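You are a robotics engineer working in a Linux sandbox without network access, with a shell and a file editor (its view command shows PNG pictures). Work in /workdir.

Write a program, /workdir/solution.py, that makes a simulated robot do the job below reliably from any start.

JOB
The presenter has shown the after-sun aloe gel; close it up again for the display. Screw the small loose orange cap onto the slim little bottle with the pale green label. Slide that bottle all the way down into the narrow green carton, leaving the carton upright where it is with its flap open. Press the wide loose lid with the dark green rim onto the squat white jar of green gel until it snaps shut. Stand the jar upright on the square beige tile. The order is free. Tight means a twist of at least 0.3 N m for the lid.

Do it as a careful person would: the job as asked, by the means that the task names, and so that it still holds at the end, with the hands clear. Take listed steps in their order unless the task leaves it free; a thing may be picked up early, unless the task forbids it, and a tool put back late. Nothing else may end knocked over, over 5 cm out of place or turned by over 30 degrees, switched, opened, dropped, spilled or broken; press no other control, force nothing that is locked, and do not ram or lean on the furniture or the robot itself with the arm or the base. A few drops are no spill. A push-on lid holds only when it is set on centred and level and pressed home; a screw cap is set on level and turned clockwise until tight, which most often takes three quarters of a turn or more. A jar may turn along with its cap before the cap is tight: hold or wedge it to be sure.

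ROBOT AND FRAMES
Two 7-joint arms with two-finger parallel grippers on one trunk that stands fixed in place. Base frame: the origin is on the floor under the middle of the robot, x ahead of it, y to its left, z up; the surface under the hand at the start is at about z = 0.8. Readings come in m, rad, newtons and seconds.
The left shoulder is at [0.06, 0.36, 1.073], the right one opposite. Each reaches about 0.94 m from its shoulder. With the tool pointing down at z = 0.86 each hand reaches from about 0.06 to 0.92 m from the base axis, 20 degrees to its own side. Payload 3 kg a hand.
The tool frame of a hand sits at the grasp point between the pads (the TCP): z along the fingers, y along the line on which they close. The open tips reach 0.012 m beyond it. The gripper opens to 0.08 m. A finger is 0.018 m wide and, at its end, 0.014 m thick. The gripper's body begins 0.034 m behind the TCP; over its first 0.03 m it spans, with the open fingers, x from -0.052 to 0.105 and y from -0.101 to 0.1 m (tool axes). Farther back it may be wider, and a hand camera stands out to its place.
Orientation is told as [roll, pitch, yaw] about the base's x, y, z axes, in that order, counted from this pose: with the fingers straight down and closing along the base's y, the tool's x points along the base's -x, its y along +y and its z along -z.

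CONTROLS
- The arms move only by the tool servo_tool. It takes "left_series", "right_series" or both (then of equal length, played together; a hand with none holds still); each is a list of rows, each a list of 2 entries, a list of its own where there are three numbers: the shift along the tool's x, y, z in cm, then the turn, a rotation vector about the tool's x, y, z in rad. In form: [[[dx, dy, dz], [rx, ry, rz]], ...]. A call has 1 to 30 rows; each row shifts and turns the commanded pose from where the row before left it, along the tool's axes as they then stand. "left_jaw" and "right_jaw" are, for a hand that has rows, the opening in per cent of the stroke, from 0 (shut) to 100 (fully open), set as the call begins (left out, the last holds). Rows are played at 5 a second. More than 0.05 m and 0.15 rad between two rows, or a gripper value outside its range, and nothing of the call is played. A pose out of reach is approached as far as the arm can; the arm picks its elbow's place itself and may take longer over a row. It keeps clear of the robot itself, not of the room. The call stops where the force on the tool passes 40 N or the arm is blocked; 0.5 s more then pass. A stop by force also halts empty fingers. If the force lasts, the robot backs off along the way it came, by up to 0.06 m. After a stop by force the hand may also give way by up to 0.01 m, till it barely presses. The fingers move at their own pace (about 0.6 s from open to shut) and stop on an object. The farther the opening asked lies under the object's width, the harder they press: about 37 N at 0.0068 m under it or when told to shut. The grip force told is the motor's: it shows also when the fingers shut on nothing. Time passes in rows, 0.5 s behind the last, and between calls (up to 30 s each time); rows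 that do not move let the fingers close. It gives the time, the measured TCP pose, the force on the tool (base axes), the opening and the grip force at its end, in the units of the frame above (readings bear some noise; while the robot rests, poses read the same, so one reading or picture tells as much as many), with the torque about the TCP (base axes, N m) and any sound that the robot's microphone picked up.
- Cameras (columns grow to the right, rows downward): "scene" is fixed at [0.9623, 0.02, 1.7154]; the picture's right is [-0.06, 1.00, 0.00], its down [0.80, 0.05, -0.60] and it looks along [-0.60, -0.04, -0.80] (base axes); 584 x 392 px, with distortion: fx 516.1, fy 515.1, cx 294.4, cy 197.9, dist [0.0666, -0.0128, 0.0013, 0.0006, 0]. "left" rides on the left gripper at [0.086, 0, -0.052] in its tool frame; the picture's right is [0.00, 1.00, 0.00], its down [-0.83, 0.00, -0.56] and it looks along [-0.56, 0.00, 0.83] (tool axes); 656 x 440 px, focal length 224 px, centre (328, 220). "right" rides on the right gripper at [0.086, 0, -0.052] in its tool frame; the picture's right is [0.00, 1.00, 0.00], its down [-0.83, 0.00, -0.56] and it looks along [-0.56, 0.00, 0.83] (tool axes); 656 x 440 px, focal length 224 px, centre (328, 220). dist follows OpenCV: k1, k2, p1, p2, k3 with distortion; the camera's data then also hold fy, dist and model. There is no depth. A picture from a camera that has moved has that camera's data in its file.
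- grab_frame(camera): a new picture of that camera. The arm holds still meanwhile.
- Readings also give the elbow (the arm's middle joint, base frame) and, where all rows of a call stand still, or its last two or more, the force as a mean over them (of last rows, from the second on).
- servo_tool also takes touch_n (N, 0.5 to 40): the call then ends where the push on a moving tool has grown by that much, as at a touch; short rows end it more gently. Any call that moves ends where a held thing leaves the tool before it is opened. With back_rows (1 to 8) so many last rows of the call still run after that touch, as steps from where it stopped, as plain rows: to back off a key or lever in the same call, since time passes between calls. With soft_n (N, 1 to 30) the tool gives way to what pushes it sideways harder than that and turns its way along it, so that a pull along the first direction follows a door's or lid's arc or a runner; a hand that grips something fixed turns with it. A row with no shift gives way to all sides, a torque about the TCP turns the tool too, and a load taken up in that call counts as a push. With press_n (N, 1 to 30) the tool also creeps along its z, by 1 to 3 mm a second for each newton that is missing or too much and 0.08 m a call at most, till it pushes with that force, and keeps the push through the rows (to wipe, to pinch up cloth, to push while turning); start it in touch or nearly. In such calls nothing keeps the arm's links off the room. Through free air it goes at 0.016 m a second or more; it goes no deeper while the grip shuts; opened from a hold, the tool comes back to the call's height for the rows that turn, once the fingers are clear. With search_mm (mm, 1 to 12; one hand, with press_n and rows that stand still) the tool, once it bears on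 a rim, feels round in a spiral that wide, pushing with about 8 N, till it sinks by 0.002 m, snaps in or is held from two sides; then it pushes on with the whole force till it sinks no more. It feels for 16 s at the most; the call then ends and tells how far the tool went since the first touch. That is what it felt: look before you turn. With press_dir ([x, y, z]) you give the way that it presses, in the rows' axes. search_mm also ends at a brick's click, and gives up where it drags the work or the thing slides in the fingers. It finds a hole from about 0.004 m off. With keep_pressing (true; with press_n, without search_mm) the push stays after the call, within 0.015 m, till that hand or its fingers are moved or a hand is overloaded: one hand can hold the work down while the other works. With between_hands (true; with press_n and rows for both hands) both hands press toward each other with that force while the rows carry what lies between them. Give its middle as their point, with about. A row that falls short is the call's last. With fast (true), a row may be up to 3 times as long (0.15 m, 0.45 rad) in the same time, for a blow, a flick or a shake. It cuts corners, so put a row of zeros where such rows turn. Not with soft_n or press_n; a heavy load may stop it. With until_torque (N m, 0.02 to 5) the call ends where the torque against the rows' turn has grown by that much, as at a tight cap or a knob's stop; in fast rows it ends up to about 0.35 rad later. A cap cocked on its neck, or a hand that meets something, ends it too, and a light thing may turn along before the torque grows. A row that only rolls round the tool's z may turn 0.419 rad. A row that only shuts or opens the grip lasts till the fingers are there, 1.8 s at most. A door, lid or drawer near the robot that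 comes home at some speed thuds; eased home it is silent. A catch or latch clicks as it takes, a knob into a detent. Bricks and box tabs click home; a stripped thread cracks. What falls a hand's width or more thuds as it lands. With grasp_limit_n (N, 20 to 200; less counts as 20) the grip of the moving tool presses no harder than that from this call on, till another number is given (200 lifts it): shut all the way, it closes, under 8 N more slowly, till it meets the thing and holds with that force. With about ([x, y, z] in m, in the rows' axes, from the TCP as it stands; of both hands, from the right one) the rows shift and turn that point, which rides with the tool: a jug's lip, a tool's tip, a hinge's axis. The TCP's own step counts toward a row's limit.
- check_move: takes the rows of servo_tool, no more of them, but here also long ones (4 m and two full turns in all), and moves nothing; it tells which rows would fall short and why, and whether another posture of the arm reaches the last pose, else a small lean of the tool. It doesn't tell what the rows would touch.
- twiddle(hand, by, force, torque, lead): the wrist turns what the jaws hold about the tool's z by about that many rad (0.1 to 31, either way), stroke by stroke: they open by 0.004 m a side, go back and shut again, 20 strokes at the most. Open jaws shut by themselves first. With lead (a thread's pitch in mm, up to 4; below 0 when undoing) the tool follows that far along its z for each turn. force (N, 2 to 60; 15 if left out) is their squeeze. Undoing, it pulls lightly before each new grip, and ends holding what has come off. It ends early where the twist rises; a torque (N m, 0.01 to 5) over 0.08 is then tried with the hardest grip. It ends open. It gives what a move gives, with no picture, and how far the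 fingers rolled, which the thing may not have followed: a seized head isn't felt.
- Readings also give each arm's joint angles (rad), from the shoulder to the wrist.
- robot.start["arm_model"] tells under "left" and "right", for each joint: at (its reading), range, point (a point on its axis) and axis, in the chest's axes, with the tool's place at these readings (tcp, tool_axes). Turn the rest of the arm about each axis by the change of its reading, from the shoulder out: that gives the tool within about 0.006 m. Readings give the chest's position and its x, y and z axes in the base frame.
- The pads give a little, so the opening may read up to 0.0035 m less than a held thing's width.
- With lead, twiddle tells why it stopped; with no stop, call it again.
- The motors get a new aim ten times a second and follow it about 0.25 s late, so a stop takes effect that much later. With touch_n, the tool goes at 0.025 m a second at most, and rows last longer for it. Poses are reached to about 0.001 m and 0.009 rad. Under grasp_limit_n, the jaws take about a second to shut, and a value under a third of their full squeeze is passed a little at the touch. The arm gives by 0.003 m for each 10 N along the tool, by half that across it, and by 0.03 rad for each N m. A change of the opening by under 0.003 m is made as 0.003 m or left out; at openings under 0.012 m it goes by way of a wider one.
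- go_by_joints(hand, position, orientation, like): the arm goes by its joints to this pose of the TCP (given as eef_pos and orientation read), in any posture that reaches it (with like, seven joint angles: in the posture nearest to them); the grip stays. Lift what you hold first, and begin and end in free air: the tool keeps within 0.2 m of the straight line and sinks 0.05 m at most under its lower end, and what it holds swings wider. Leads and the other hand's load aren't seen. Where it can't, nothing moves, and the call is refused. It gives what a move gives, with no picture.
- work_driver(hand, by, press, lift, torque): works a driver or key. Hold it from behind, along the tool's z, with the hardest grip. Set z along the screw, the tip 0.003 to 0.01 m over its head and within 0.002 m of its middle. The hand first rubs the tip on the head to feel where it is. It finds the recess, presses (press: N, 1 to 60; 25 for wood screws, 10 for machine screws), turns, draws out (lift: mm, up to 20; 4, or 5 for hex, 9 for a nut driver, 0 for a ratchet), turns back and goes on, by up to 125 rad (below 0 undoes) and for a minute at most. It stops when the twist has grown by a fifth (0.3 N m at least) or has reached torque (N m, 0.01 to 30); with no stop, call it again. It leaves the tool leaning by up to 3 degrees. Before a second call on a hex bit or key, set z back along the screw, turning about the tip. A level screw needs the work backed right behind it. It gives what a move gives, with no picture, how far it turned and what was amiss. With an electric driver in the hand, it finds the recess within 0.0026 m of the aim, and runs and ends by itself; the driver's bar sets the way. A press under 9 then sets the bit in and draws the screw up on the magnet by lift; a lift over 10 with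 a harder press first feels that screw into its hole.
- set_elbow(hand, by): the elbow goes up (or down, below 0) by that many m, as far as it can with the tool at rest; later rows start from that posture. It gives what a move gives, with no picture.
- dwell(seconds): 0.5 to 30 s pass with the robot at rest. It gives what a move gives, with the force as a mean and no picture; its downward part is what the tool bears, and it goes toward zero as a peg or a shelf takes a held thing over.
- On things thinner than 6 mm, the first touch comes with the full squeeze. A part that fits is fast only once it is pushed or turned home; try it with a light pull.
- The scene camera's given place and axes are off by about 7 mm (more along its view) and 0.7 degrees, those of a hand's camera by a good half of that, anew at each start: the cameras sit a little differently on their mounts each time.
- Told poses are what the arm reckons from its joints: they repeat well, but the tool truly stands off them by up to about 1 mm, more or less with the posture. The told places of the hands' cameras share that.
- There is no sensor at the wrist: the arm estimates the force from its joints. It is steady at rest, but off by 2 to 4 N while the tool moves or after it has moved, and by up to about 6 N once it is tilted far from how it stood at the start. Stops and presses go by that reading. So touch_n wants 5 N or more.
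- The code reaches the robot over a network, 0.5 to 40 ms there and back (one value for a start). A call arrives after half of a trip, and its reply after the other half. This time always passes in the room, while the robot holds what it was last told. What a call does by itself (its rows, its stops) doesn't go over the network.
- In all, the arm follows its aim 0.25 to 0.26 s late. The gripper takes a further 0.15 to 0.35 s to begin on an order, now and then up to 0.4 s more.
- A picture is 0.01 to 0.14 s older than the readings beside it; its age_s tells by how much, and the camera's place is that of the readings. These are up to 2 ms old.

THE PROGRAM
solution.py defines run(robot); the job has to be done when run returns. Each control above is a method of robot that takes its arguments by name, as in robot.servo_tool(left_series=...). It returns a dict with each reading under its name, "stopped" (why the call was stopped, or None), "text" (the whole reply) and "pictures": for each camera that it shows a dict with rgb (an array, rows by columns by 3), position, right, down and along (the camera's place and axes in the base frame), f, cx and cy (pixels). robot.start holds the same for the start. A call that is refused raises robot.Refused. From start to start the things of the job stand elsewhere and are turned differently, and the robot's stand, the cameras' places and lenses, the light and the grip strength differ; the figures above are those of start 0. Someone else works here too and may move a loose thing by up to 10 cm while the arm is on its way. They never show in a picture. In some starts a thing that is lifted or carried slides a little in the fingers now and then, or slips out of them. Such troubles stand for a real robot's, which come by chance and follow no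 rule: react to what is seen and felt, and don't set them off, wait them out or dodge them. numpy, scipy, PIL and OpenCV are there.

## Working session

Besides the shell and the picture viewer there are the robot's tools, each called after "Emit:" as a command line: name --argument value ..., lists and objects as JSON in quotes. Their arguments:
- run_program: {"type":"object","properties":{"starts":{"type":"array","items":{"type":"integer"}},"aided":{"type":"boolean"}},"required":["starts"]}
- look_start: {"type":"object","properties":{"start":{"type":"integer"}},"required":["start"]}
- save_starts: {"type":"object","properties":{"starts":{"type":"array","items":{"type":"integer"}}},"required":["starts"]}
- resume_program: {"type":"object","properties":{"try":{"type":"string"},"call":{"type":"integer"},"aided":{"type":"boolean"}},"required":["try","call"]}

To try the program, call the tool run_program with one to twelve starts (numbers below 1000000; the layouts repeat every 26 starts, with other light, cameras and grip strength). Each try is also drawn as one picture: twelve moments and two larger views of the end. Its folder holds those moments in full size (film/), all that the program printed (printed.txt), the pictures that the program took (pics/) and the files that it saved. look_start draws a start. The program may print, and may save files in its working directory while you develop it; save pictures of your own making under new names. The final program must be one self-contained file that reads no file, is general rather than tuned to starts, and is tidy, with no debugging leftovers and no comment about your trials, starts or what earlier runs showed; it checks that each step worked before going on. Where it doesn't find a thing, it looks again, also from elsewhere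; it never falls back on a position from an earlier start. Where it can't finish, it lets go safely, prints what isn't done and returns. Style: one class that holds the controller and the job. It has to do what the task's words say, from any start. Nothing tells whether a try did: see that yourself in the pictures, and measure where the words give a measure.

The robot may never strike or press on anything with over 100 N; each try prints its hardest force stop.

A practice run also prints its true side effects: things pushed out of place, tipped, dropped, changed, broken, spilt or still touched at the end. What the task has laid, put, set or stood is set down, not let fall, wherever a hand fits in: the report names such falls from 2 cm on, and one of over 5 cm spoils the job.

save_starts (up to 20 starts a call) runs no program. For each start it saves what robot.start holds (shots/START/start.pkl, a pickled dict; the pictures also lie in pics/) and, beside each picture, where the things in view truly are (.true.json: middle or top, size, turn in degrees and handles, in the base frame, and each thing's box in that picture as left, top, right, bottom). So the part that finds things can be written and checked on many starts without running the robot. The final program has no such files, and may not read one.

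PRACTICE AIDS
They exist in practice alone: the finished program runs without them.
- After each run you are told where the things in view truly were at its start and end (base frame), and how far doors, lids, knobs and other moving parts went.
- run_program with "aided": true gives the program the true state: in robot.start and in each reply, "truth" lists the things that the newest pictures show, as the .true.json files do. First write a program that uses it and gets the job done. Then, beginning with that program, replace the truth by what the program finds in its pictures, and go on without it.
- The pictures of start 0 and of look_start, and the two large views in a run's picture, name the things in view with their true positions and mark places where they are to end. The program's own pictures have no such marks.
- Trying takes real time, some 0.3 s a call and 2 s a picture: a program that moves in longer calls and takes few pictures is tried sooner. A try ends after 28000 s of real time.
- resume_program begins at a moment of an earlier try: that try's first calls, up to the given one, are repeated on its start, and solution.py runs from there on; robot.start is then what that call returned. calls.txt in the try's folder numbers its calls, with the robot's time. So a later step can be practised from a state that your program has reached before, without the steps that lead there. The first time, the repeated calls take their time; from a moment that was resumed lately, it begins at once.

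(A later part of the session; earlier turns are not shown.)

```bash
cd /workdir && mkdir -p dev && cat > dev/common.py <<'EOF'
import json, pickle, numpy as np
def truth(s, root='/workdir/shots'):
    out={}
    for cam in ('scene','left','right'):
        for t in json.load(open(f'{root}/{s}/pics/000_{cam}.true.json'))['things']:
            n=t['name']
            if n=='lid': n='cap' if t['size'][0]<0.04 else 'lid'
            if n=='gel carton' and 'top' in t: n='carton floor'
            out.setdefault(n,t)
    return out
def start(s, root='/workdir/shots'):
    return pickle.load(open(f'{root}/{s}/start.pkl','rb'))
EOF
cd dev && python3 -c "
from common import *
for s in range(40):
    t=truth(s); st=start(s)
    def f(n):
        if n not in t: return n+':NONE'
        x=t[n]; return '%s %s %s'%(n.split()[-1],x['centre'],x.get('yaw',x.get('now')))
    print(s, ' | '.join(f(n) for n in ['aloe gel bottle','cap','aloe gel jar','lid','gel carton','gel carton lid','swatch tile']))
print()
for s in range(40):
    t=truth(s); st=start(s)
    print(s,[t[n]['size'] for n in ['aloe gel bottle','cap','aloe gel jar','lid','gel carton','carton floor','swatch tile'] if n in t], t['gel carton']['foot_top_z'], st['left_eef_pos'],st['right_eef_pos'],st['left_orientation'],st['right_orientation'],st['chest position'])
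"

```

```text
0 bottle [0.443, 0.331, 0.861] -92.0 | cap [0.43, 0.28, 0.808] -90.0 | jar [0.54, 0.054, 0.825] -62.0 | lid [0.6, -0.04, 0.805] -90.0 | carton [0.515, -0.185, 0.868] -111.0 | lid [0.552, -0.2, 0.94] 170.0 | tile [0.542, -0.335, 0.806] 140.0
1 bottle [0.438, 0.263, 0.861] 27.0 | cap [0.48, 0.33, 0.808] -90.0 | jar [0.568, 0.254, 0.825] 178.0 | lid [0.65, 0.01, 0.805] -90.0 | carton [0.527, 0.11, 0.868] -2.0 | lid [0.529, 0.15, 0.94] 170.0 | tile [0.452, -0.205, 0.806] -11.0
2 bottle [0.348, -0.008, 0.861] -176.0 | cap [0.43, 0.33, 0.808] -90.0 | jar [0.526, 0.191, 0.825] 179.0 | lid [0.6, 0.01, 0.805] -90.0 | carton [0.395, 0.246, 0.868] -26.0 | lid [0.413, 0.282, 0.94] 170.0 | tile [0.4, -0.232, 0.806] 174.0
3 bottle [0.499, 0.115, 0.861] -162.0 | cap [0.43, 0.28, 0.808] -90.0 | jar [0.432, 0.134, 0.825] 93.0 | lid [0.6, -0.04, 0.805] -90.0 | carton [0.34, -0.241, 0.868] 134.0 | lid [0.311, -0.269, 0.94] 170.0 | tile [0.466, -0.046, 0.806] -178.0
4 bottle [0.512, 0.186, 0.861] 9.0 | cap [0.63, 0.18, 0.808] -90.0 | jar [0.646, -0.004, 0.825] -166.0 | lid [0.8, -0.14, 0.805] -90.0 | carton [0.583, -0.171, 0.868] 152.0 | lid [0.564, -0.207, 0.94] 170.0 | tile [0.589, -0.365, 0.806] 58.0
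5 bottle [0.518, 0.049, 0.861] 116.0 | cap [0.48, 0.28, 0.808] -90.0 | jar [0.626, 0.346, 0.825] -117.0 | lid [0.65, -0.04, 0.805] -90.0 | carton [0.379, -0.056, 0.868] -178.0 | lid [0.38, -0.096, 0.94] 170.0 | tile [0.445, -0.227, 0.806] 40.0
6 bottle [0.558, 0.324, 0.861] -131.0 | cap [0.43, 0.28, 0.808] -90.0 | jar [0.437, -0.029, 0.825] -38.0 | lid [0.6, -0.04, 0.805] -90.0 | carton [0.464, 0.083, 0.868] -39.0 | lid [0.489, 0.114, 0.94] 170.0 | tile [0.479, -0.346, 0.806] -172.0
7 bottle [0.427, 0.18, 0.861] -95.0 | cap:NONE | jar [0.497, -0.015, 0.825] 115.0 | lid [0.6, -0.04, 0.805] -90.0 | carton [0.375, 0.066, 0.868] -22.0 | lid [0.39, 0.103, 0.94] 170.0 | tile [0.451, -0.254, 0.806] 50.0
8 bottle [0.445, -0.084, 0.861] -64.0 | cap [0.48, 0.28, 0.808] -90.0 | jar [0.431, 0.153, 0.825] 28.0 | lid [0.65, -0.04, 0.805] -90.0 | carton [0.415, 0.065, 0.868] 174.0 | lid [0.411, 0.025, 0.94] 170.0 | tile [0.597, -0.199, 0.806] -24.0
9 bottle [0.53, 0.058, 0.861] 23.0 | cap [0.43, 0.28, 0.808] -90.0 | jar [0.57, 0.13, 0.825] 96.0 | lid [0.6, -0.04, 0.805] -90.0 | carton [0.491, 0.218, 0.868] -120.0 | lid [0.526, 0.198, 0.94] 170.0 | tile [0.549, -0.299, 0.806] 111.0
10 bottle [0.582, 0.23, 0.861] -16.0 | cap [0.43, 0.33, 0.808] -90.0 | jar [0.382, 0.137, 0.825] -136.0 | lid [0.6, 0.01, 0.805] -90.0 | carton [0.422, -0.04, 0.868] -154.0 | lid [0.44, -0.076, 0.94] 170.0 | tile [0.472, -0.147, 0.806] -84.0
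11 bottle [0.454, 0.102, 0.861] 104.0 | cap [0.38, 0.28, 0.808] -90.0 | jar [0.532, 0.264, 0.825] 165.0 | lid [0.55, -0.04, 0.805] -90.0 | carton [0.413, 0.043, 0.868] -74.0 | lid [0.452, 0.054, 0.94] 170.0 | tile [0.342, -0.066, 0.806] -174.0
12 bottle [0.384, 0.022, 0.861] 108.0 | cap:NONE | jar [0.491, 0.257, 0.825] -87.0 | lid [0.55, -0.09, 0.805] -90.0 | carton [0.454, -0.28, 0.868] 162.0 | lid [0.441, -0.318, 0.94] 170.0 | tile [0.314, -0.265, 0.806] 139.0
13 bottle [0.47, 0.097, 0.861] -54.0 | cap [0.38, 0.28, 0.808] -90.0 | jar [0.503, 0.308, 0.825] -173.0 | lid [0.55, -0.04, 0.805] -90.0 | carton [0.538, -0.196, 0.868] 169.0 | lid [0.531, -0.236, 0.94] 170.0 | tile [0.451, -0.355, 0.806] -60.0
14 bottle [0.51, 0.238, 0.861] -79.0 | cap:NONE | jar [0.504, 0.033, 0.825] 104.0 | lid [0.55, -0.09, 0.805] -90.0 | carton [0.409, 0.08, 0.868] 76.0 | lid [0.37, 0.09, 0.94] 170.0 | tile [0.33, -0.19, 0.806] 57.0
15 bottle [0.557, 0.206, 0.861] -82.0 | cap [0.43, 0.23, 0.808] -90.0 | jar [0.532, 0.073, 0.825] 27.0 | lid [0.6, -0.09, 0.805] -90.0 | carton [0.407, -0.034, 0.868] 65.0 | lid [0.371, -0.017, 0.94] 170.0 | tile [0.395, -0.38, 0.806] 39.0
16 bottle [0.57, 0.237, 0.861] -164.0 | cap [0.43, 0.33, 0.808] -90.0 | jar [0.405, 0.241, 0.825] -55.0 | lid [0.6, 0.01, 0.805] -90.0 | carton [0.396, 0.043, 0.868] 97.0 | lid [0.356, 0.038, 0.94] 170.0 | tile [0.435, -0.113, 0.806] -140.0
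17 bottle [0.571, 0.298, 0.861] 33.0 | cap [0.48, 0.28, 0.808] -90.0 | jar [0.468, 0.026, 0.825] -135.0 | lid [0.65, -0.04, 0.805] -90.0 | carton [0.41, 0.174, 0.868] 147.0 | lid [0.388, 0.14, 0.94] 170.0 | tile [0.468, -0.302, 0.806] 174.0
18 bottle [0.406, 0.239, 0.861] -47.0 | cap [0.48, 0.23, 0.808] -90.0 | jar [0.504, 0.169, 0.825] -172.0 | lid [0.65, -0.09, 0.805] -90.0 | carton [0.471, -0.08, 0.868] 40.0 | lid [0.445, -0.049, 0.94] 170.0 | tile [0.539, -0.232, 0.806] 170.0
19 bottle [0.38, 0.249, 0.861] -119.0 | cap [0.43, 0.23, 0.808] -90.0 | jar [0.483, -0.034, 0.825] -152.0 | lid [0.6, -0.09, 0.805] -90.0 | carton [0.367, -0.052, 0.868] -24.0 | lid [0.384, -0.015, 0.94] 170.0 | tile [0.493, -0.269, 0.806] 52.0
20 bottle [0.342, 0.391, 0.861] -175.0 | cap [0.43, 0.33, 0.808] -90.0 | jar [0.403, 0.224, 0.825] -100.0 | lid [0.6, 0.01, 0.805] -90.0 | carton [0.526, 0.121, 0.868] -148.0 | lid [0.547, 0.087, 0.94] 170.0 | tile [0.528, -0.107, 0.806] -84.0
21 bottle [0.475, 0.329, 0.861] -43.0 | cap [0.43, 0.23, 0.808] -90.0 | jar [0.393, 0.058, 0.825] 143.0 | lid [0.6, -0.09, 0.805] -90.0 | carton [0.36, -0.119, 0.868] 56.0 | lid [0.326, -0.097, 0.94] 170.0 | tile [0.394, -0.346, 0.806] 138.0
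22 bottle [0.526, 0.077, 0.861] -53.0 | cap [0.48, 0.28, 0.808] -90.0 | jar [0.543, 0.182, 0.825] 93.0 | lid [0.65, -0.04, 0.805] -90.0 | carton [0.433, 0.073, 0.868] -166.0 | lid [0.443, 0.034, 0.94] 170.0 | tile [0.522, -0.346, 0.806] -21.0
23 bottle [0.587, 0.379, 0.861] 61.0 | cap [0.43, 0.33, 0.808] -90.0 | jar [0.5, 0.322, 0.825] -79.0 | lid [0.6, 0.01, 0.805] -90.0 | carton [0.547, -0.111, 0.868] -85.0 | lid [0.587, -0.107, 0.94] 170.0 | tile [0.413, 0.011, 0.806] -66.0
24 bottle [0.532, 0.089, 0.861] 80.0 | cap [0.43, 0.28, 0.808] -90.0 | jar [0.41, 0.115, 0.825] -121.0 | lid [0.6, -0.04, 0.805] -90.0 | carton [0.392, -0.077, 0.868] -150.0 | lid [0.412, -0.112, 0.94] 170.0 | tile [0.423, -0.243, 0.806] 41.0
25 bottle [0.34, 0.153, 0.861] 55.0 | cap [0.38, 0.28, 0.808] -90.0 | jar [0.451, -0.002, 0.825] -89.0 | lid [0.55, -0.04, 0.805] -90.0 | carton [0.389, 0.089, 0.868] 119.0 | lid [0.354, 0.07, 0.94] 170.0 | tile [0.453, -0.274, 0.806] -49.0
26 bottle [0.443, 0.331, 0.861] -92.0 | cap [0.43, 0.28, 0.808] -90.0 | jar [0.54, 0.054, 0.825] -62.0 | lid [0.6, -0.04, 0.805] -90.0 | carton [0.515, -0.185, 0.868] -111.0 | lid [0.552, -0.2, 0.94] 170.0 | tile [0.542, -0.335, 0.806] 140.0
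27 bottle [0.438, 0.263, 0.861] 27.0 | cap [0.48, 0.33, 0.808] -90.0 | jar [0.568, 0.254, 0.825] 178.0 | lid [0.65, 0.01, 0.805] -90.0 | carton [0.527, 0.11, 0.868] -2.0 | lid [0.529, 0.15, 0.94] 170.0 | tile [0.452, -0.205, 0.806] -12.0
28 bottle [0.348, -0.008, 0.861] -176.0 | cap [0.43, 0.33, 0.808] -90.0 | jar [0.526, 0.191, 0.825] 179.0 | lid [0.6, 0.01, 0.805] -90.0 | carton [0.395, 0.246, 0.868] -26.0 | lid [0.413, 0.282, 0.94] 170.0 | tile [0.4, -0.232, 0.806] 174.0
29 bottle [0.499, 0.115, 0.861] -162.0 | cap [0.43, 0.28, 0.808] -90.0 | jar [0.432, 0.134, 0.825] 93.0 | lid [0.6, -0.04, 0.805] -90.0 | carton [0.34, -0.241, 0.868] 134.0 | lid [0.311, -0.269, 0.94] 170.0 | tile [0.466, -0.046, 0.806] -178.0
30 bottle [0.512, 0.186, 0.861] 9.0 | cap [0.63, 0.18, 0.808] -90.0 | jar [0.646, -0.004, 0.825] -166.0 | lid [0.8, -0.14, 0.805] -90.0 | carton [0.583, -0.171, 0.868] 152.0 | lid [0.564, -0.207, 0.94] 170.0 | tile [0.589, -0.365, 0.806] 58.0
31 bottle [0.518, 0.049, 0.861] 116.0 | cap [0.48, 0.28, 0.808] -90.0 | jar [0.626, 0.346, 0.825] -117.0 | lid [0.65, -0.04, 0.805] -90.0 | carton [0.379, -0.056, 0.868] -178.0 | lid [0.38, -0.096, 0.94] 170.0 | tile [0.445, -0.227, 0.806] 40.0
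32 bottle [0.558, 0.324, 0.861] -131.0 | cap [0.43, 0.28, 0.808] -90.0 | jar [0.437, -0.029, 0.825] -38.0 | lid [0.6, -0.04, 0.805] -90.0 | carton [0.464, 0.083, 0.868] -39.0 | lid [0.489, 0.114, 0.94] 170.0 | tile [0.479, -0.346, 0.806] -173.0
33 bottle [0.427, 0.18, 0.861] -95.0 | cap [0.43, 0.28, 0.808] -90.0 | jar [0.497, -0.015, 0.825] 115.0 | lid [0.6, -0.04, 0.805] -90.0 | carton [0.375, 0.066, 0.868] -22.0 | lid [0.39, 0.103, 0.94] 170.0 | tile [0.451, -0.254, 0.806] 50.0
34 bottle [0.445, -0.084, 0.861] -64.0 | cap [0.48, 0.28, 0.808] -90.0 | jar [0.431, 0.153, 0.825] 28.0 | lid [0.65, -0.04, 0.805] -90.0 | carton [0.415, 0.065, 0.868] 174.0 | lid [0.411, 0.025, 0.94] 170.0 | tile [0.597, -0.199, 0.806] -24.0
35 bottle [0.53, 0.058, 0.861] 23.0 | cap [0.43, 0.28, 0.808] -90.0 | jar [0.57, 0.13, 0.825] 96.0 | lid [0.6, -0.04, 0.805] -90.0 | carton [0.491, 0.218, 0.868] -120.0 | lid [0.526, 0.198, 0.94] 170.0 | tile [0.549, -0.299, 0.806] 112.0
36 bottle [0.582, 0.23, 0.861] -16.0 | cap [0.43, 0.33, 0.808] -90.0 | jar [0.382, 0.137, 0.825] -136.0 | lid [0.6, 0.01, 0.805] -90.0 | carton [0.422, -0.04, 0.868] -154.0 | lid [0.44, -0.076, 0.94] 170.0 | tile [0.472, -0.147, 0.806] -84.0
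37 bottle [0.454, 0.102, 0.861] 104.0 | cap:NONE | jar [0.532, 0.264, 0.825] 165.0 | lid [0.55, -0.04, 0.805] -90.0 | carton [0.413, 0.043, 0.868] -74.0 | lid [0.452, 0.054, 0.94] 170.0 | tile [0.342, -0.066, 0.806] -174.0
38 bottle [0.384, 0.022, 0.861] 108.0 | cap [0.38, 0.23, 0.808] -90.0 | jar [0.491, 0.257, 0.825] -87.0 | lid [0.55, -0.09, 0.805] -90.0 | carton [0.454, -0.28, 0.868] 162.0 | lid [0.441, -0.318, 0.94] 170.0 | tile [0.314, -0.265, 0.806] 139.0
39 bottle [0.47, 0.097, 0.861] -54.0 | cap:NONE | jar [0.503, 0.308, 0.825] -173.0 | lid [0.55, -0.04, 0.805] -90.0 | carton [0.538, -0.196, 0.868] 169.0 | lid [0.531, -0.236, 0.94] 170.0 | tile [0.451, -0.355, 0.806] -60.0

0 [[0.03, 0.03, 0.122], [0.024, 0.024, 0.016], [0.064, 0.064, 0.049], [0.072, 0.072, 0.01], [0.046, 0.04, 0.136], [0.038, 0.032], [0.12, 0.12, 0.012]] [0.8, 0.936] [0.4873, 0.3125, 1.1542] [0.6105, -0.1686, 1.1142] [-0.002, -0.002, -0.002] [0.0, 0.0, 0.0] [-0.0001, -0.0, 1.073]
1 [[0.03, 0.03, 0.122], [0.024, 0.024, 0.016], [0.064, 0.064, 0.049], [0.072, 0.072, 0.01], [0.046, 0.04, 0.136], [0.038, 0.032], [0.12, 0.12, 0.012]] [0.8, 0.936] [0.5348, 0.4345, 1.0768] [0.5732, -0.0334, 1.1578] [-0.002, -0.002, 0.0] [0.0, 0.0, 0.0] [-0.0003, 0.0, 1.073]
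2 [[0.03, 0.03, 0.122], [0.024, 0.024, 0.016], [0.064, 0.064, 0.049], [0.072, 0.072, 0.01], [0.046, 0.04, 0.136], [0.038, 0.032], [0.12, 0.12, 0.012]] [0.8, 0.936] [0.4912, 0.3487, 1.0687] [0.5665, -0.112, 1.0971] [-0.002, 0.0, 0.002] [0.0, 0.0, 0.0] [-0.0, 0.0, 1.0731]
3 [[0.03, 0.03, 0.122], [0.024, 0.024, 0.016], [0.064, 0.064, 0.049], [0.072, 0.072, 0.01], [0.046, 0.04, 0.136], [0.038, 0.032], [0.12, 0.12, 0.012]] [0.8, 0.936] [0.4964, 0.2427, 1.1271] [0.633, -0.1924, 1.0797] [0.0, 0.0, 0.0] [0.002, -0.002, 0.0] [0.0001, 0.0, 1.0731]
4 [[0.03, 0.03, 0.122], [0.024, 0.024, 0.016], [0.064, 0.064, 0.049], [0.072, 0.072, 0.01], [0.046, 0.04, 0.136], [0.038, 0.032], [0.12, 0.12, 0.012]] [0.8, 0.936] [0.5372, 0.1981, 1.1276] [0.5769, -0.2455, 1.1148] [0.0, 0.0, 0.0] [0.0, 0.0, 0.0] [0.0001, -0.0001, 1.073]
5 [[0.03, 0.03, 0.122], [0.024, 0.024, 0.016], [0.064, 0.064, 0.049], [0.072, 0.072, 0.01], [0.046, 0.04, 0.136], [0.038, 0.032], [0.12, 0.12, 0.012]] [0.8, 0.936] [0.5503, 0.4309, 1.1301] [0.5626, -0.1851, 1.1226] [0.0, 0.0, 0.0] [0.0, 0.0, 0.0] [0.0, 0.0, 1.0727]
6 [[0.03, 0.03, 0.122], [0.024, 0.024, 0.016], [0.064, 0.064, 0.049], [0.072, 0.072, 0.01], [0.046, 0.04, 0.136], [0.038, 0.032], [0.12, 0.12, 0.012]] [0.8, 0.936] [0.5304, 0.2636, 1.1449] [0.5215, -0.1437, 1.1353] [0.0, 0.0, 0.0] [0.0, 0.0, 0.0] [-0.0001, 0.0, 1.0732]
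7 [[0.03, 0.03, 0.122], [0.064, 0.064, 0.049], [0.072, 0.072, 0.01], [0.046, 0.04, 0.136], [0.038, 0.032], [0.12, 0.12, 0.012]] [0.8, 0.936] [0.5993, 0.2952, 1.1548] [0.5743, -0.237, 1.1548] [-0.002, 0.0, -0.002] [0.0, 0.0, 0.0] [0.0001, 0.0001, 1.0729]
8 [[0.03, 0.03, 0.122], [0.024, 0.024, 0.016], [0.064, 0.064, 0.049], [0.072, 0.072, 0.01], [0.046, 0.04, 0.136], [0.038, 0.032], [0.12, 0.12, 0.012]] [0.8, 0.936] [0.5738, 0.317, 1.0592] [0.5878, -0.143, 1.1271] [0.0, 0.0, 0.0] [0.0, 0.0, 0.0] [0.0002, 0.0, 1.0732]
9 [[0.03, 0.03, 0.122], [0.024, 0.024, 0.016], [0.064, 0.064, 0.049], [0.072, 0.072, 0.01], [0.046, 0.04, 0.136], [0.038, 0.032], [0.12, 0.12, 0.012]] [0.8, 0.936] [0.481, 0.3201, 1.1365] [0.581, -0.2106, 1.1114] [0.0, 0.0, 0.0] [0.002, -0.002, 0.0] [0.0, -0.0, 1.073]
10 [[0.03, 0.03, 0.122], [0.024, 0.024, 0.016], [0.064, 0.064, 0.049], [0.072, 0.072, 0.01], [0.046, 0.04, 0.136], [0.038, 0.032], [0.12, 0.12, 0.012]] [0.8, 0.936] [0.4559, 0.3198, 1.1368] [0.6574, -0.1694, 1.085] [0.0, -0.002, 0.0] [0.0, 0.0, -0.002] [-0.0001, 0.0001, 1.0731]
11 [[0.03, 0.03, 0.122], [0.024, 0.024, 0.016], [0.064, 0.064, 0.049], [0.072, 0.072, 0.01], [0.046, 0.04, 0.136], [0.038, 0.032], [0.12, 0.12, 0.012]] [0.8, 0.936] [0.4989, 0.3778, 1.0698] [0.5355, -0.1153, 1.1205] [0.0, 0.0, 0.0] [-0.002, -0.002, 0.002] [0.0001, 0.0001, 1.073]
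12 [[0.03, 0.03, 0.122], [0.064, 0.064, 0.049], [0.072, 0.072, 0.01], [0.046, 0.04, 0.136], [0.038, 0.032], [0.12, 0.12, 0.012]] [0.8, 0.936] [0.6384, 0.2436, 1.1359] [0.4916, -0.2177, 1.13] [0.0, 0.0, -0.002] [0.0, 0.0, 0.0] [-0.0001, -0.0001, 1.0728]
13 [[0.03, 0.03, 0.122], [0.024, 0.024, 0.016], [0.064, 0.064, 0.049], [0.072, 0.072, 0.01], [0.046, 0.04, 0.136], [0.038, 0.032], [0.12, 0.12, 0.012]] [0.8, 0.936] [0.464, 0.2274, 1.0723] [0.5944, -0.2275, 1.1114] [0.0, 0.0, 0.0] [0.0, 0.0, 0.0] [-0.0002, 0.0, 1.073]
14 [[0.03, 0.03, 0.122], [0.064, 0.064, 0.049], [0.072, 0.072, 0.01], [0.046, 0.04, 0.136], [0.038, 0.032], [0.12, 0.12, 0.012]] [0.8, 0.936] [0.5898, 0.3604, 1.1094] [0.5303, -0.1208, 1.078] [0.0, 0.0, 0.0] [0.0, 0.0, 0.0] [0.0001, -0.0001, 1.0728]
15 [[0.03, 0.03, 0.122], [0.024, 0.024, 0.016], [0.064, 0.064, 0.049], [0.072, 0.072, 0.01], [0.046, 0.04, 0.136], [0.038, 0.032], [0.12, 0.12, 0.012]] [0.8, 0.936] [0.4946, 0.1937, 1.0632] [0.5018, -0.1405, 1.1221] [0.0, 0.0, 0.0] [0.0, -0.002, 0.0] [0.0, -0.0001, 1.0731]
16 [[0.03, 0.03, 0.122], [0.024, 0.024, 0.016], [0.064, 0.064, 0.049], [0.072, 0.072, 0.01], [0.046, 0.04, 0.136], [0.038, 0.032], [0.12, 0.12, 0.012]] [0.8, 0.936] [0.4046, 0.321, 1.1311] [0.4066, -0.0541, 1.0551] [0.0, 0.0, 0.0] [0.0, 0.0, 0.0] [-0.0, -0.0001, 1.073]
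17 [[0.03, 0.03, 0.122], [0.024, 0.024, 0.016], [0.064, 0.064, 0.049], [0.072, 0.072, 0.01], [0.046, 0.04, 0.136], [0.038, 0.032], [0.12, 0.12, 0.012]] [0.8, 0.936] [0.4358, 0.2752, 1.1107] [0.5915, -0.1638, 1.1019] [0.0, -0.002, 0.002] [0.0, 0.0, 0.0] [-0.0, 0.0, 1.0729]
18 [[0.03, 0.03, 0.122], [0.024, 0.024, 0.016], [0.064, 0.064, 0.049], [0.072, 0.072, 0.01], [0.046, 0.04, 0.136], [0.038, 0.032], [0.12, 0.12, 0.012]] [0.8, 0.936] [0.4689, 0.3226, 1.1352] [0.5401, -0.1682, 1.0657] [0.0, 0.0, 0.0] [0.0, 0.002, -0.002] [0.0, 0.0001, 1.0729]
19 [[0.03, 0.03, 0.122], [0.024, 0.024, 0.016], [0.064, 0.064, 0.049], [0.072, 0.072, 0.01], [0.046, 0.04, 0.136], [0.038, 0.032], [0.12, 0.12, 0.012]] [0.8, 0.936] [0.5564, 0.2382, 1.158] [0.6145, -0.2648, 1.0649] [0.0, 0.0, 0.0] [0.0, 0.0, 0.0] [-0.0001, -0.0, 1.0729]
20 [[0.03, 0.03, 0.122], [0.024, 0.024, 0.016], [0.064, 0.064, 0.049], [0.072, 0.072, 0.01], [0.046, 0.04, 0.136], [0.038, 0.032], [0.12, 0.12, 0.012]] [0.8, 0.936] [0.4266, 0.5195, 1.1327] [0.3341, 0.0337, 1.13] [0.003, 0.0, -0.007] [0.0, 0.0, 0.002] [-0.0001, -0.0002, 1.0728]
21 [[0.03, 0.03, 0.122], [0.024, 0.024, 0.016], [0.064, 0.064, 0.049], [0.072, 0.072, 0.01], [0.046, 0.04, 0.136], [0.038, 0.032], [0.12, 0.12, 0.012]] [0.8, 0.936] [0.5185, 0.3212, 1.1275] [0.643, -0.1803, 1.0542] [0.0, 0.0, 0.0] [0.0, 0.0, 0.0] [-0.0001, 0.0, 1.0729]
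22 [[0.03, 0.03, 0.122], [0.024, 0.024, 0.016], [0.064, 0.064, 0.049], [0.072, 0.072, 0.01], [0.046, 0.04, 0.136], [0.038, 0.032], [0.12, 0.12, 0.012]] [0.8, 0.936] [0.4855, 0.2174, 1.0804] [0.5219, -0.1367, 1.0562] [0.0, 0.0, 0.0] [0.0, 0.0, 0.0] [-0.0001, 0.0002, 1.0732]
23 [[0.03, 0.03, 0.122], [0.024, 0.024, 0.016], [0.064, 0.064, 0.049], [0.072, 0.072, 0.01], [0.046, 0.04, 0.136], [0.038, 0.032], [0.12, 0.12, 0.012]] [0.8, 0.936] [0.3877, 0.3887, 1.1324] [0.6309, 0.0074, 1.072] [0.0, 0.0, 0.0] [0.0, 0.0, 0.0] [-0.0001, -0.0002, 1.073]
24 [[0.03, 0.03, 0.122], [0.024, 0.024, 0.016], [0.064, 0.064, 0.049], [0.072, 0.072, 0.01], [0.046, 0.04, 0.136], [0.038, 0.032], [0.12, 0.12, 0.012]] [0.8, 0.936] [0.4888, 0.2245, 1.1519] [0.5809, -0.166, 1.1552] [0.0, 0.0, 0.0] [0.0, -0.002, 0.0] [0.0001, -0.0, 1.0729]
25 [[0.03, 0.03, 0.122], [0.024, 0.024, 0.016], [0.064, 0.064, 0.049], [0.072, 0.072, 0.01], [0.046, 0.04, 0.136], [0.038, 0.032], [0.12, 0.12, 0.012]] [0.8, 0.936] [0.5345, 0.326, 1.0897] [0.6616, -0.1683, 1.1234] [0.0, 0.0, 0.0] [0.0, -0.002, -0.003] [-0.0001, -0.0002, 1.073]
26 [[0.03, 0.03, 0.122], [0.024, 0.024, 0.016], [0.064, 0.064, 0.049], [0.072, 0.072, 0.01], [0.046, 0.04, 0.136], [0.038, 0.032], [0.12, 0.12, 0.012]] [0.8, 0.936] [0.4639, 0.232, 1.1257] [0.5186, -0.2069, 1.0938] [0.0, 0.0, 0.0] [0.0, 0.0, -0.002] [0.0, -0.0001, 1.0732]
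27 [[0.03, 0.03, 0.122], [0.024, 0.024, 0.016], [0.064, 0.064, 0.049], [0.072, 0.072, 0.01], [0.046, 0.04, 0.136], [0.038, 0.032], [0.12, 0.12, 0.012]] [0.8, 0.936] [0.4608, 0.3554, 1.1492] [0.4809, -0.0653, 1.1312] [0.0, 0.0, 0.0] [0.0, 0.0, 0.0] [-0.0001, -0.0002, 1.073]
28 [[0.03, 0.03, 0.122], [0.024, 0.024, 0.016], [0.064, 0.064, 0.049], [0.072, 0.072, 0.01], [0.046, 0.04, 0.136], [0.038, 0.032], [0.12, 0.12, 0.012]] [0.8, 0.936] [0.5369, 0.4105, 1.0857] [0.6421, -0.1689, 1.1279] [0.0, 0.0, -0.001] [0.0, 0.0, 0.0] [-0.0001, 0.0001, 1.0731]
29 [[0.03, 0.03, 0.122], [0.024, 0.024, 0.016], [0.064, 0.064, 0.049], [0.072, 0.072, 0.01], [0.046, 0.04, 0.136], [0.12, 0.12, 0.012]] [0.8, 0.936] [0.6073, 0.3206, 1.1007] [0.6035, -0.1116, 1.1431] [0.0, 0.0, -0.002] [0.0, 0.002, 0.0] [0.0001, -0.0, 1.0729]
30 [[0.03, 0.03, 0.122], [0.024, 0.024, 0.016], [0.064, 0.064, 0.049], [0.072, 0.072, 0.01], [0.046, 0.04, 0.136], [0.038, 0.032], [0.12, 0.12, 0.012]] [0.8, 0.936] [0.5181, 0.1844, 1.0971] [0.5761, -0.3348, 1.1446] [0.0, 0.0, 0.0] [0.0, 0.0, 0.0] [-0.0, 0.0001, 1.073]
31 [[0.03, 0.03, 0.122], [0.024, 0.024, 0.016], [0.064, 0.064, 0.049], [0.072, 0.072, 0.01], [0.046, 0.04, 0.136], [0.038, 0.032], [0.12, 0.12, 0.012]] [0.8, 0.936] [0.4152, 0.3086, 1.0675] [0.6617, -0.1061, 1.0773] [0.0, 0.002, 0.0] [0.0, 0.0, 0.0] [-0.0001, -0.0001, 1.0729]
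32 [[0.03, 0.03, 0.122], [0.024, 0.024, 0.016], [0.064, 0.064, 0.049], [0.072, 0.072, 0.01], [0.046, 0.04, 0.136], [0.038, 0.032], [0.12, 0.12, 0.012]] [0.8, 0.936] [0.5069, 0.2722, 1.1311] [0.5896, -0.195, 1.1483] [0.0, 0.0, 0.002] [0.0, 0.0, 0.0] [0.0, -0.0, 1.073]
33 [[0.03, 0.03, 0.122], [0.024, 0.024, 0.016], [0.064, 0.064, 0.049], [0.072, 0.072, 0.01], [0.046, 0.04, 0.136], [0.038, 0.032], [0.12, 0.12, 0.012]] [0.8, 0.936] [0.453, 0.2811, 1.1266] [0.5516, -0.2251, 1.0835] [0.0, -0.002, -0.001] [0.0, 0.0, 0.0] [0.0001, 0.0001, 1.0731]
34 [[0.03, 0.03, 0.122], [0.024, 0.024, 0.016], [0.064, 0.064, 0.049], [0.072, 0.072, 0.01], [0.046, 0.04, 0.136], [0.038, 0.032], [0.12, 0.12, 0.012]] [0.8, 0.936] [0.6024, 0.2443, 1.0873] [0.6301, -0.2301, 1.0686] [0.0, 0.0, 0.0] [0.0, 0.0, 0.0] [-0.0002, 0.0, 1.0731]
35 [[0.03, 0.03, 0.122], [0.024, 0.024, 0.016], [0.064, 0.064, 0.049], [0.072, 0.072, 0.01], [0.046, 0.04, 0.136], [0.038, 0.032], [0.12, 0.12, 0.012]] [0.8, 0.936] [0.6206, 0.2945, 1.1592] [0.5156, -0.1614, 1.088] [0.0, 0.0, 0.0] [0.0, 0.0, 0.0] [-0.0001, -0.0001, 1.073]
36 [[0.03, 0.03, 0.122], [0.024, 0.024, 0.016], [0.064, 0.064, 0.049], [0.072, 0.072, 0.01], [0.046, 0.04, 0.136], [0.038, 0.032], [0.12, 0.12, 0.012]] [0.8, 0.936] [0.4991, 0.3466, 1.1396] [0.645, -0.1749, 1.136] [0.0, 0.0, 0.0] [0.0, 0.0, -0.002] [0.0002, -0.0001, 1.0729]
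37 [[0.03, 0.03, 0.122], [0.064, 0.064, 0.049], [0.072, 0.072, 0.01], [0.046, 0.04, 0.136], [0.038, 0.032], [0.12, 0.12, 0.012]] [0.8, 0.936] [0.5545, 0.4142, 1.0618] [0.5758, -0.0752, 1.1171] [0.0, 0.0, 0.002] [0.0, 0.0, -0.002] [-0.0, -0.0001, 1.0731]
38 [[0.03, 0.03, 0.122], [0.024, 0.024, 0.016], [0.064, 0.064, 0.049], [0.072, 0.072, 0.01], [0.046, 0.04, 0.136], [0.038, 0.032], [0.12, 0.12, 0.012]] [0.8, 0.936] [0.5554, 0.2645, 1.1211] [0.6061, -0.2875, 1.1266] [0.0, 0.002, 0.0] [0.0, 0.0, 0.002] [-0.0001, -0.0002, 1.073]
39 [[0.03, 0.03, 0.122], [0.064, 0.064, 0.049], [0.072, 0.072, 0.01], [0.046, 0.04, 0.136], [0.038, 0.032], [0.12, 0.12, 0.012]] [0.8, 0.936] [0.6241, 0.2994, 1.1633] [0.5673, -0.1529, 1.1511] [0.0, -0.002, 0.0] [0.0, 0.0, -0.002] [0.0, -0.0001, 1.0729]
```

```bash
cd /workdir/dev && mkdir -p v && python3 -c "
from common import *
import cv2
for k in range(3):
    ims=[]
    for s in range(k*9,k*9+9):
        im=start(s)['pictures']['scene']['rgb'][:,:,::-1].copy()
        cv2.putText(im,str(s),(10,30),0,1,(0,255,255),2)
        ims.append(im)
    cv2.imwrite(f'v/sc{k}.png',np.vstack([np.hstack(ims[i*3:i*3+3]) for i in range(3)]))
"

```

```text
(no output)
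```

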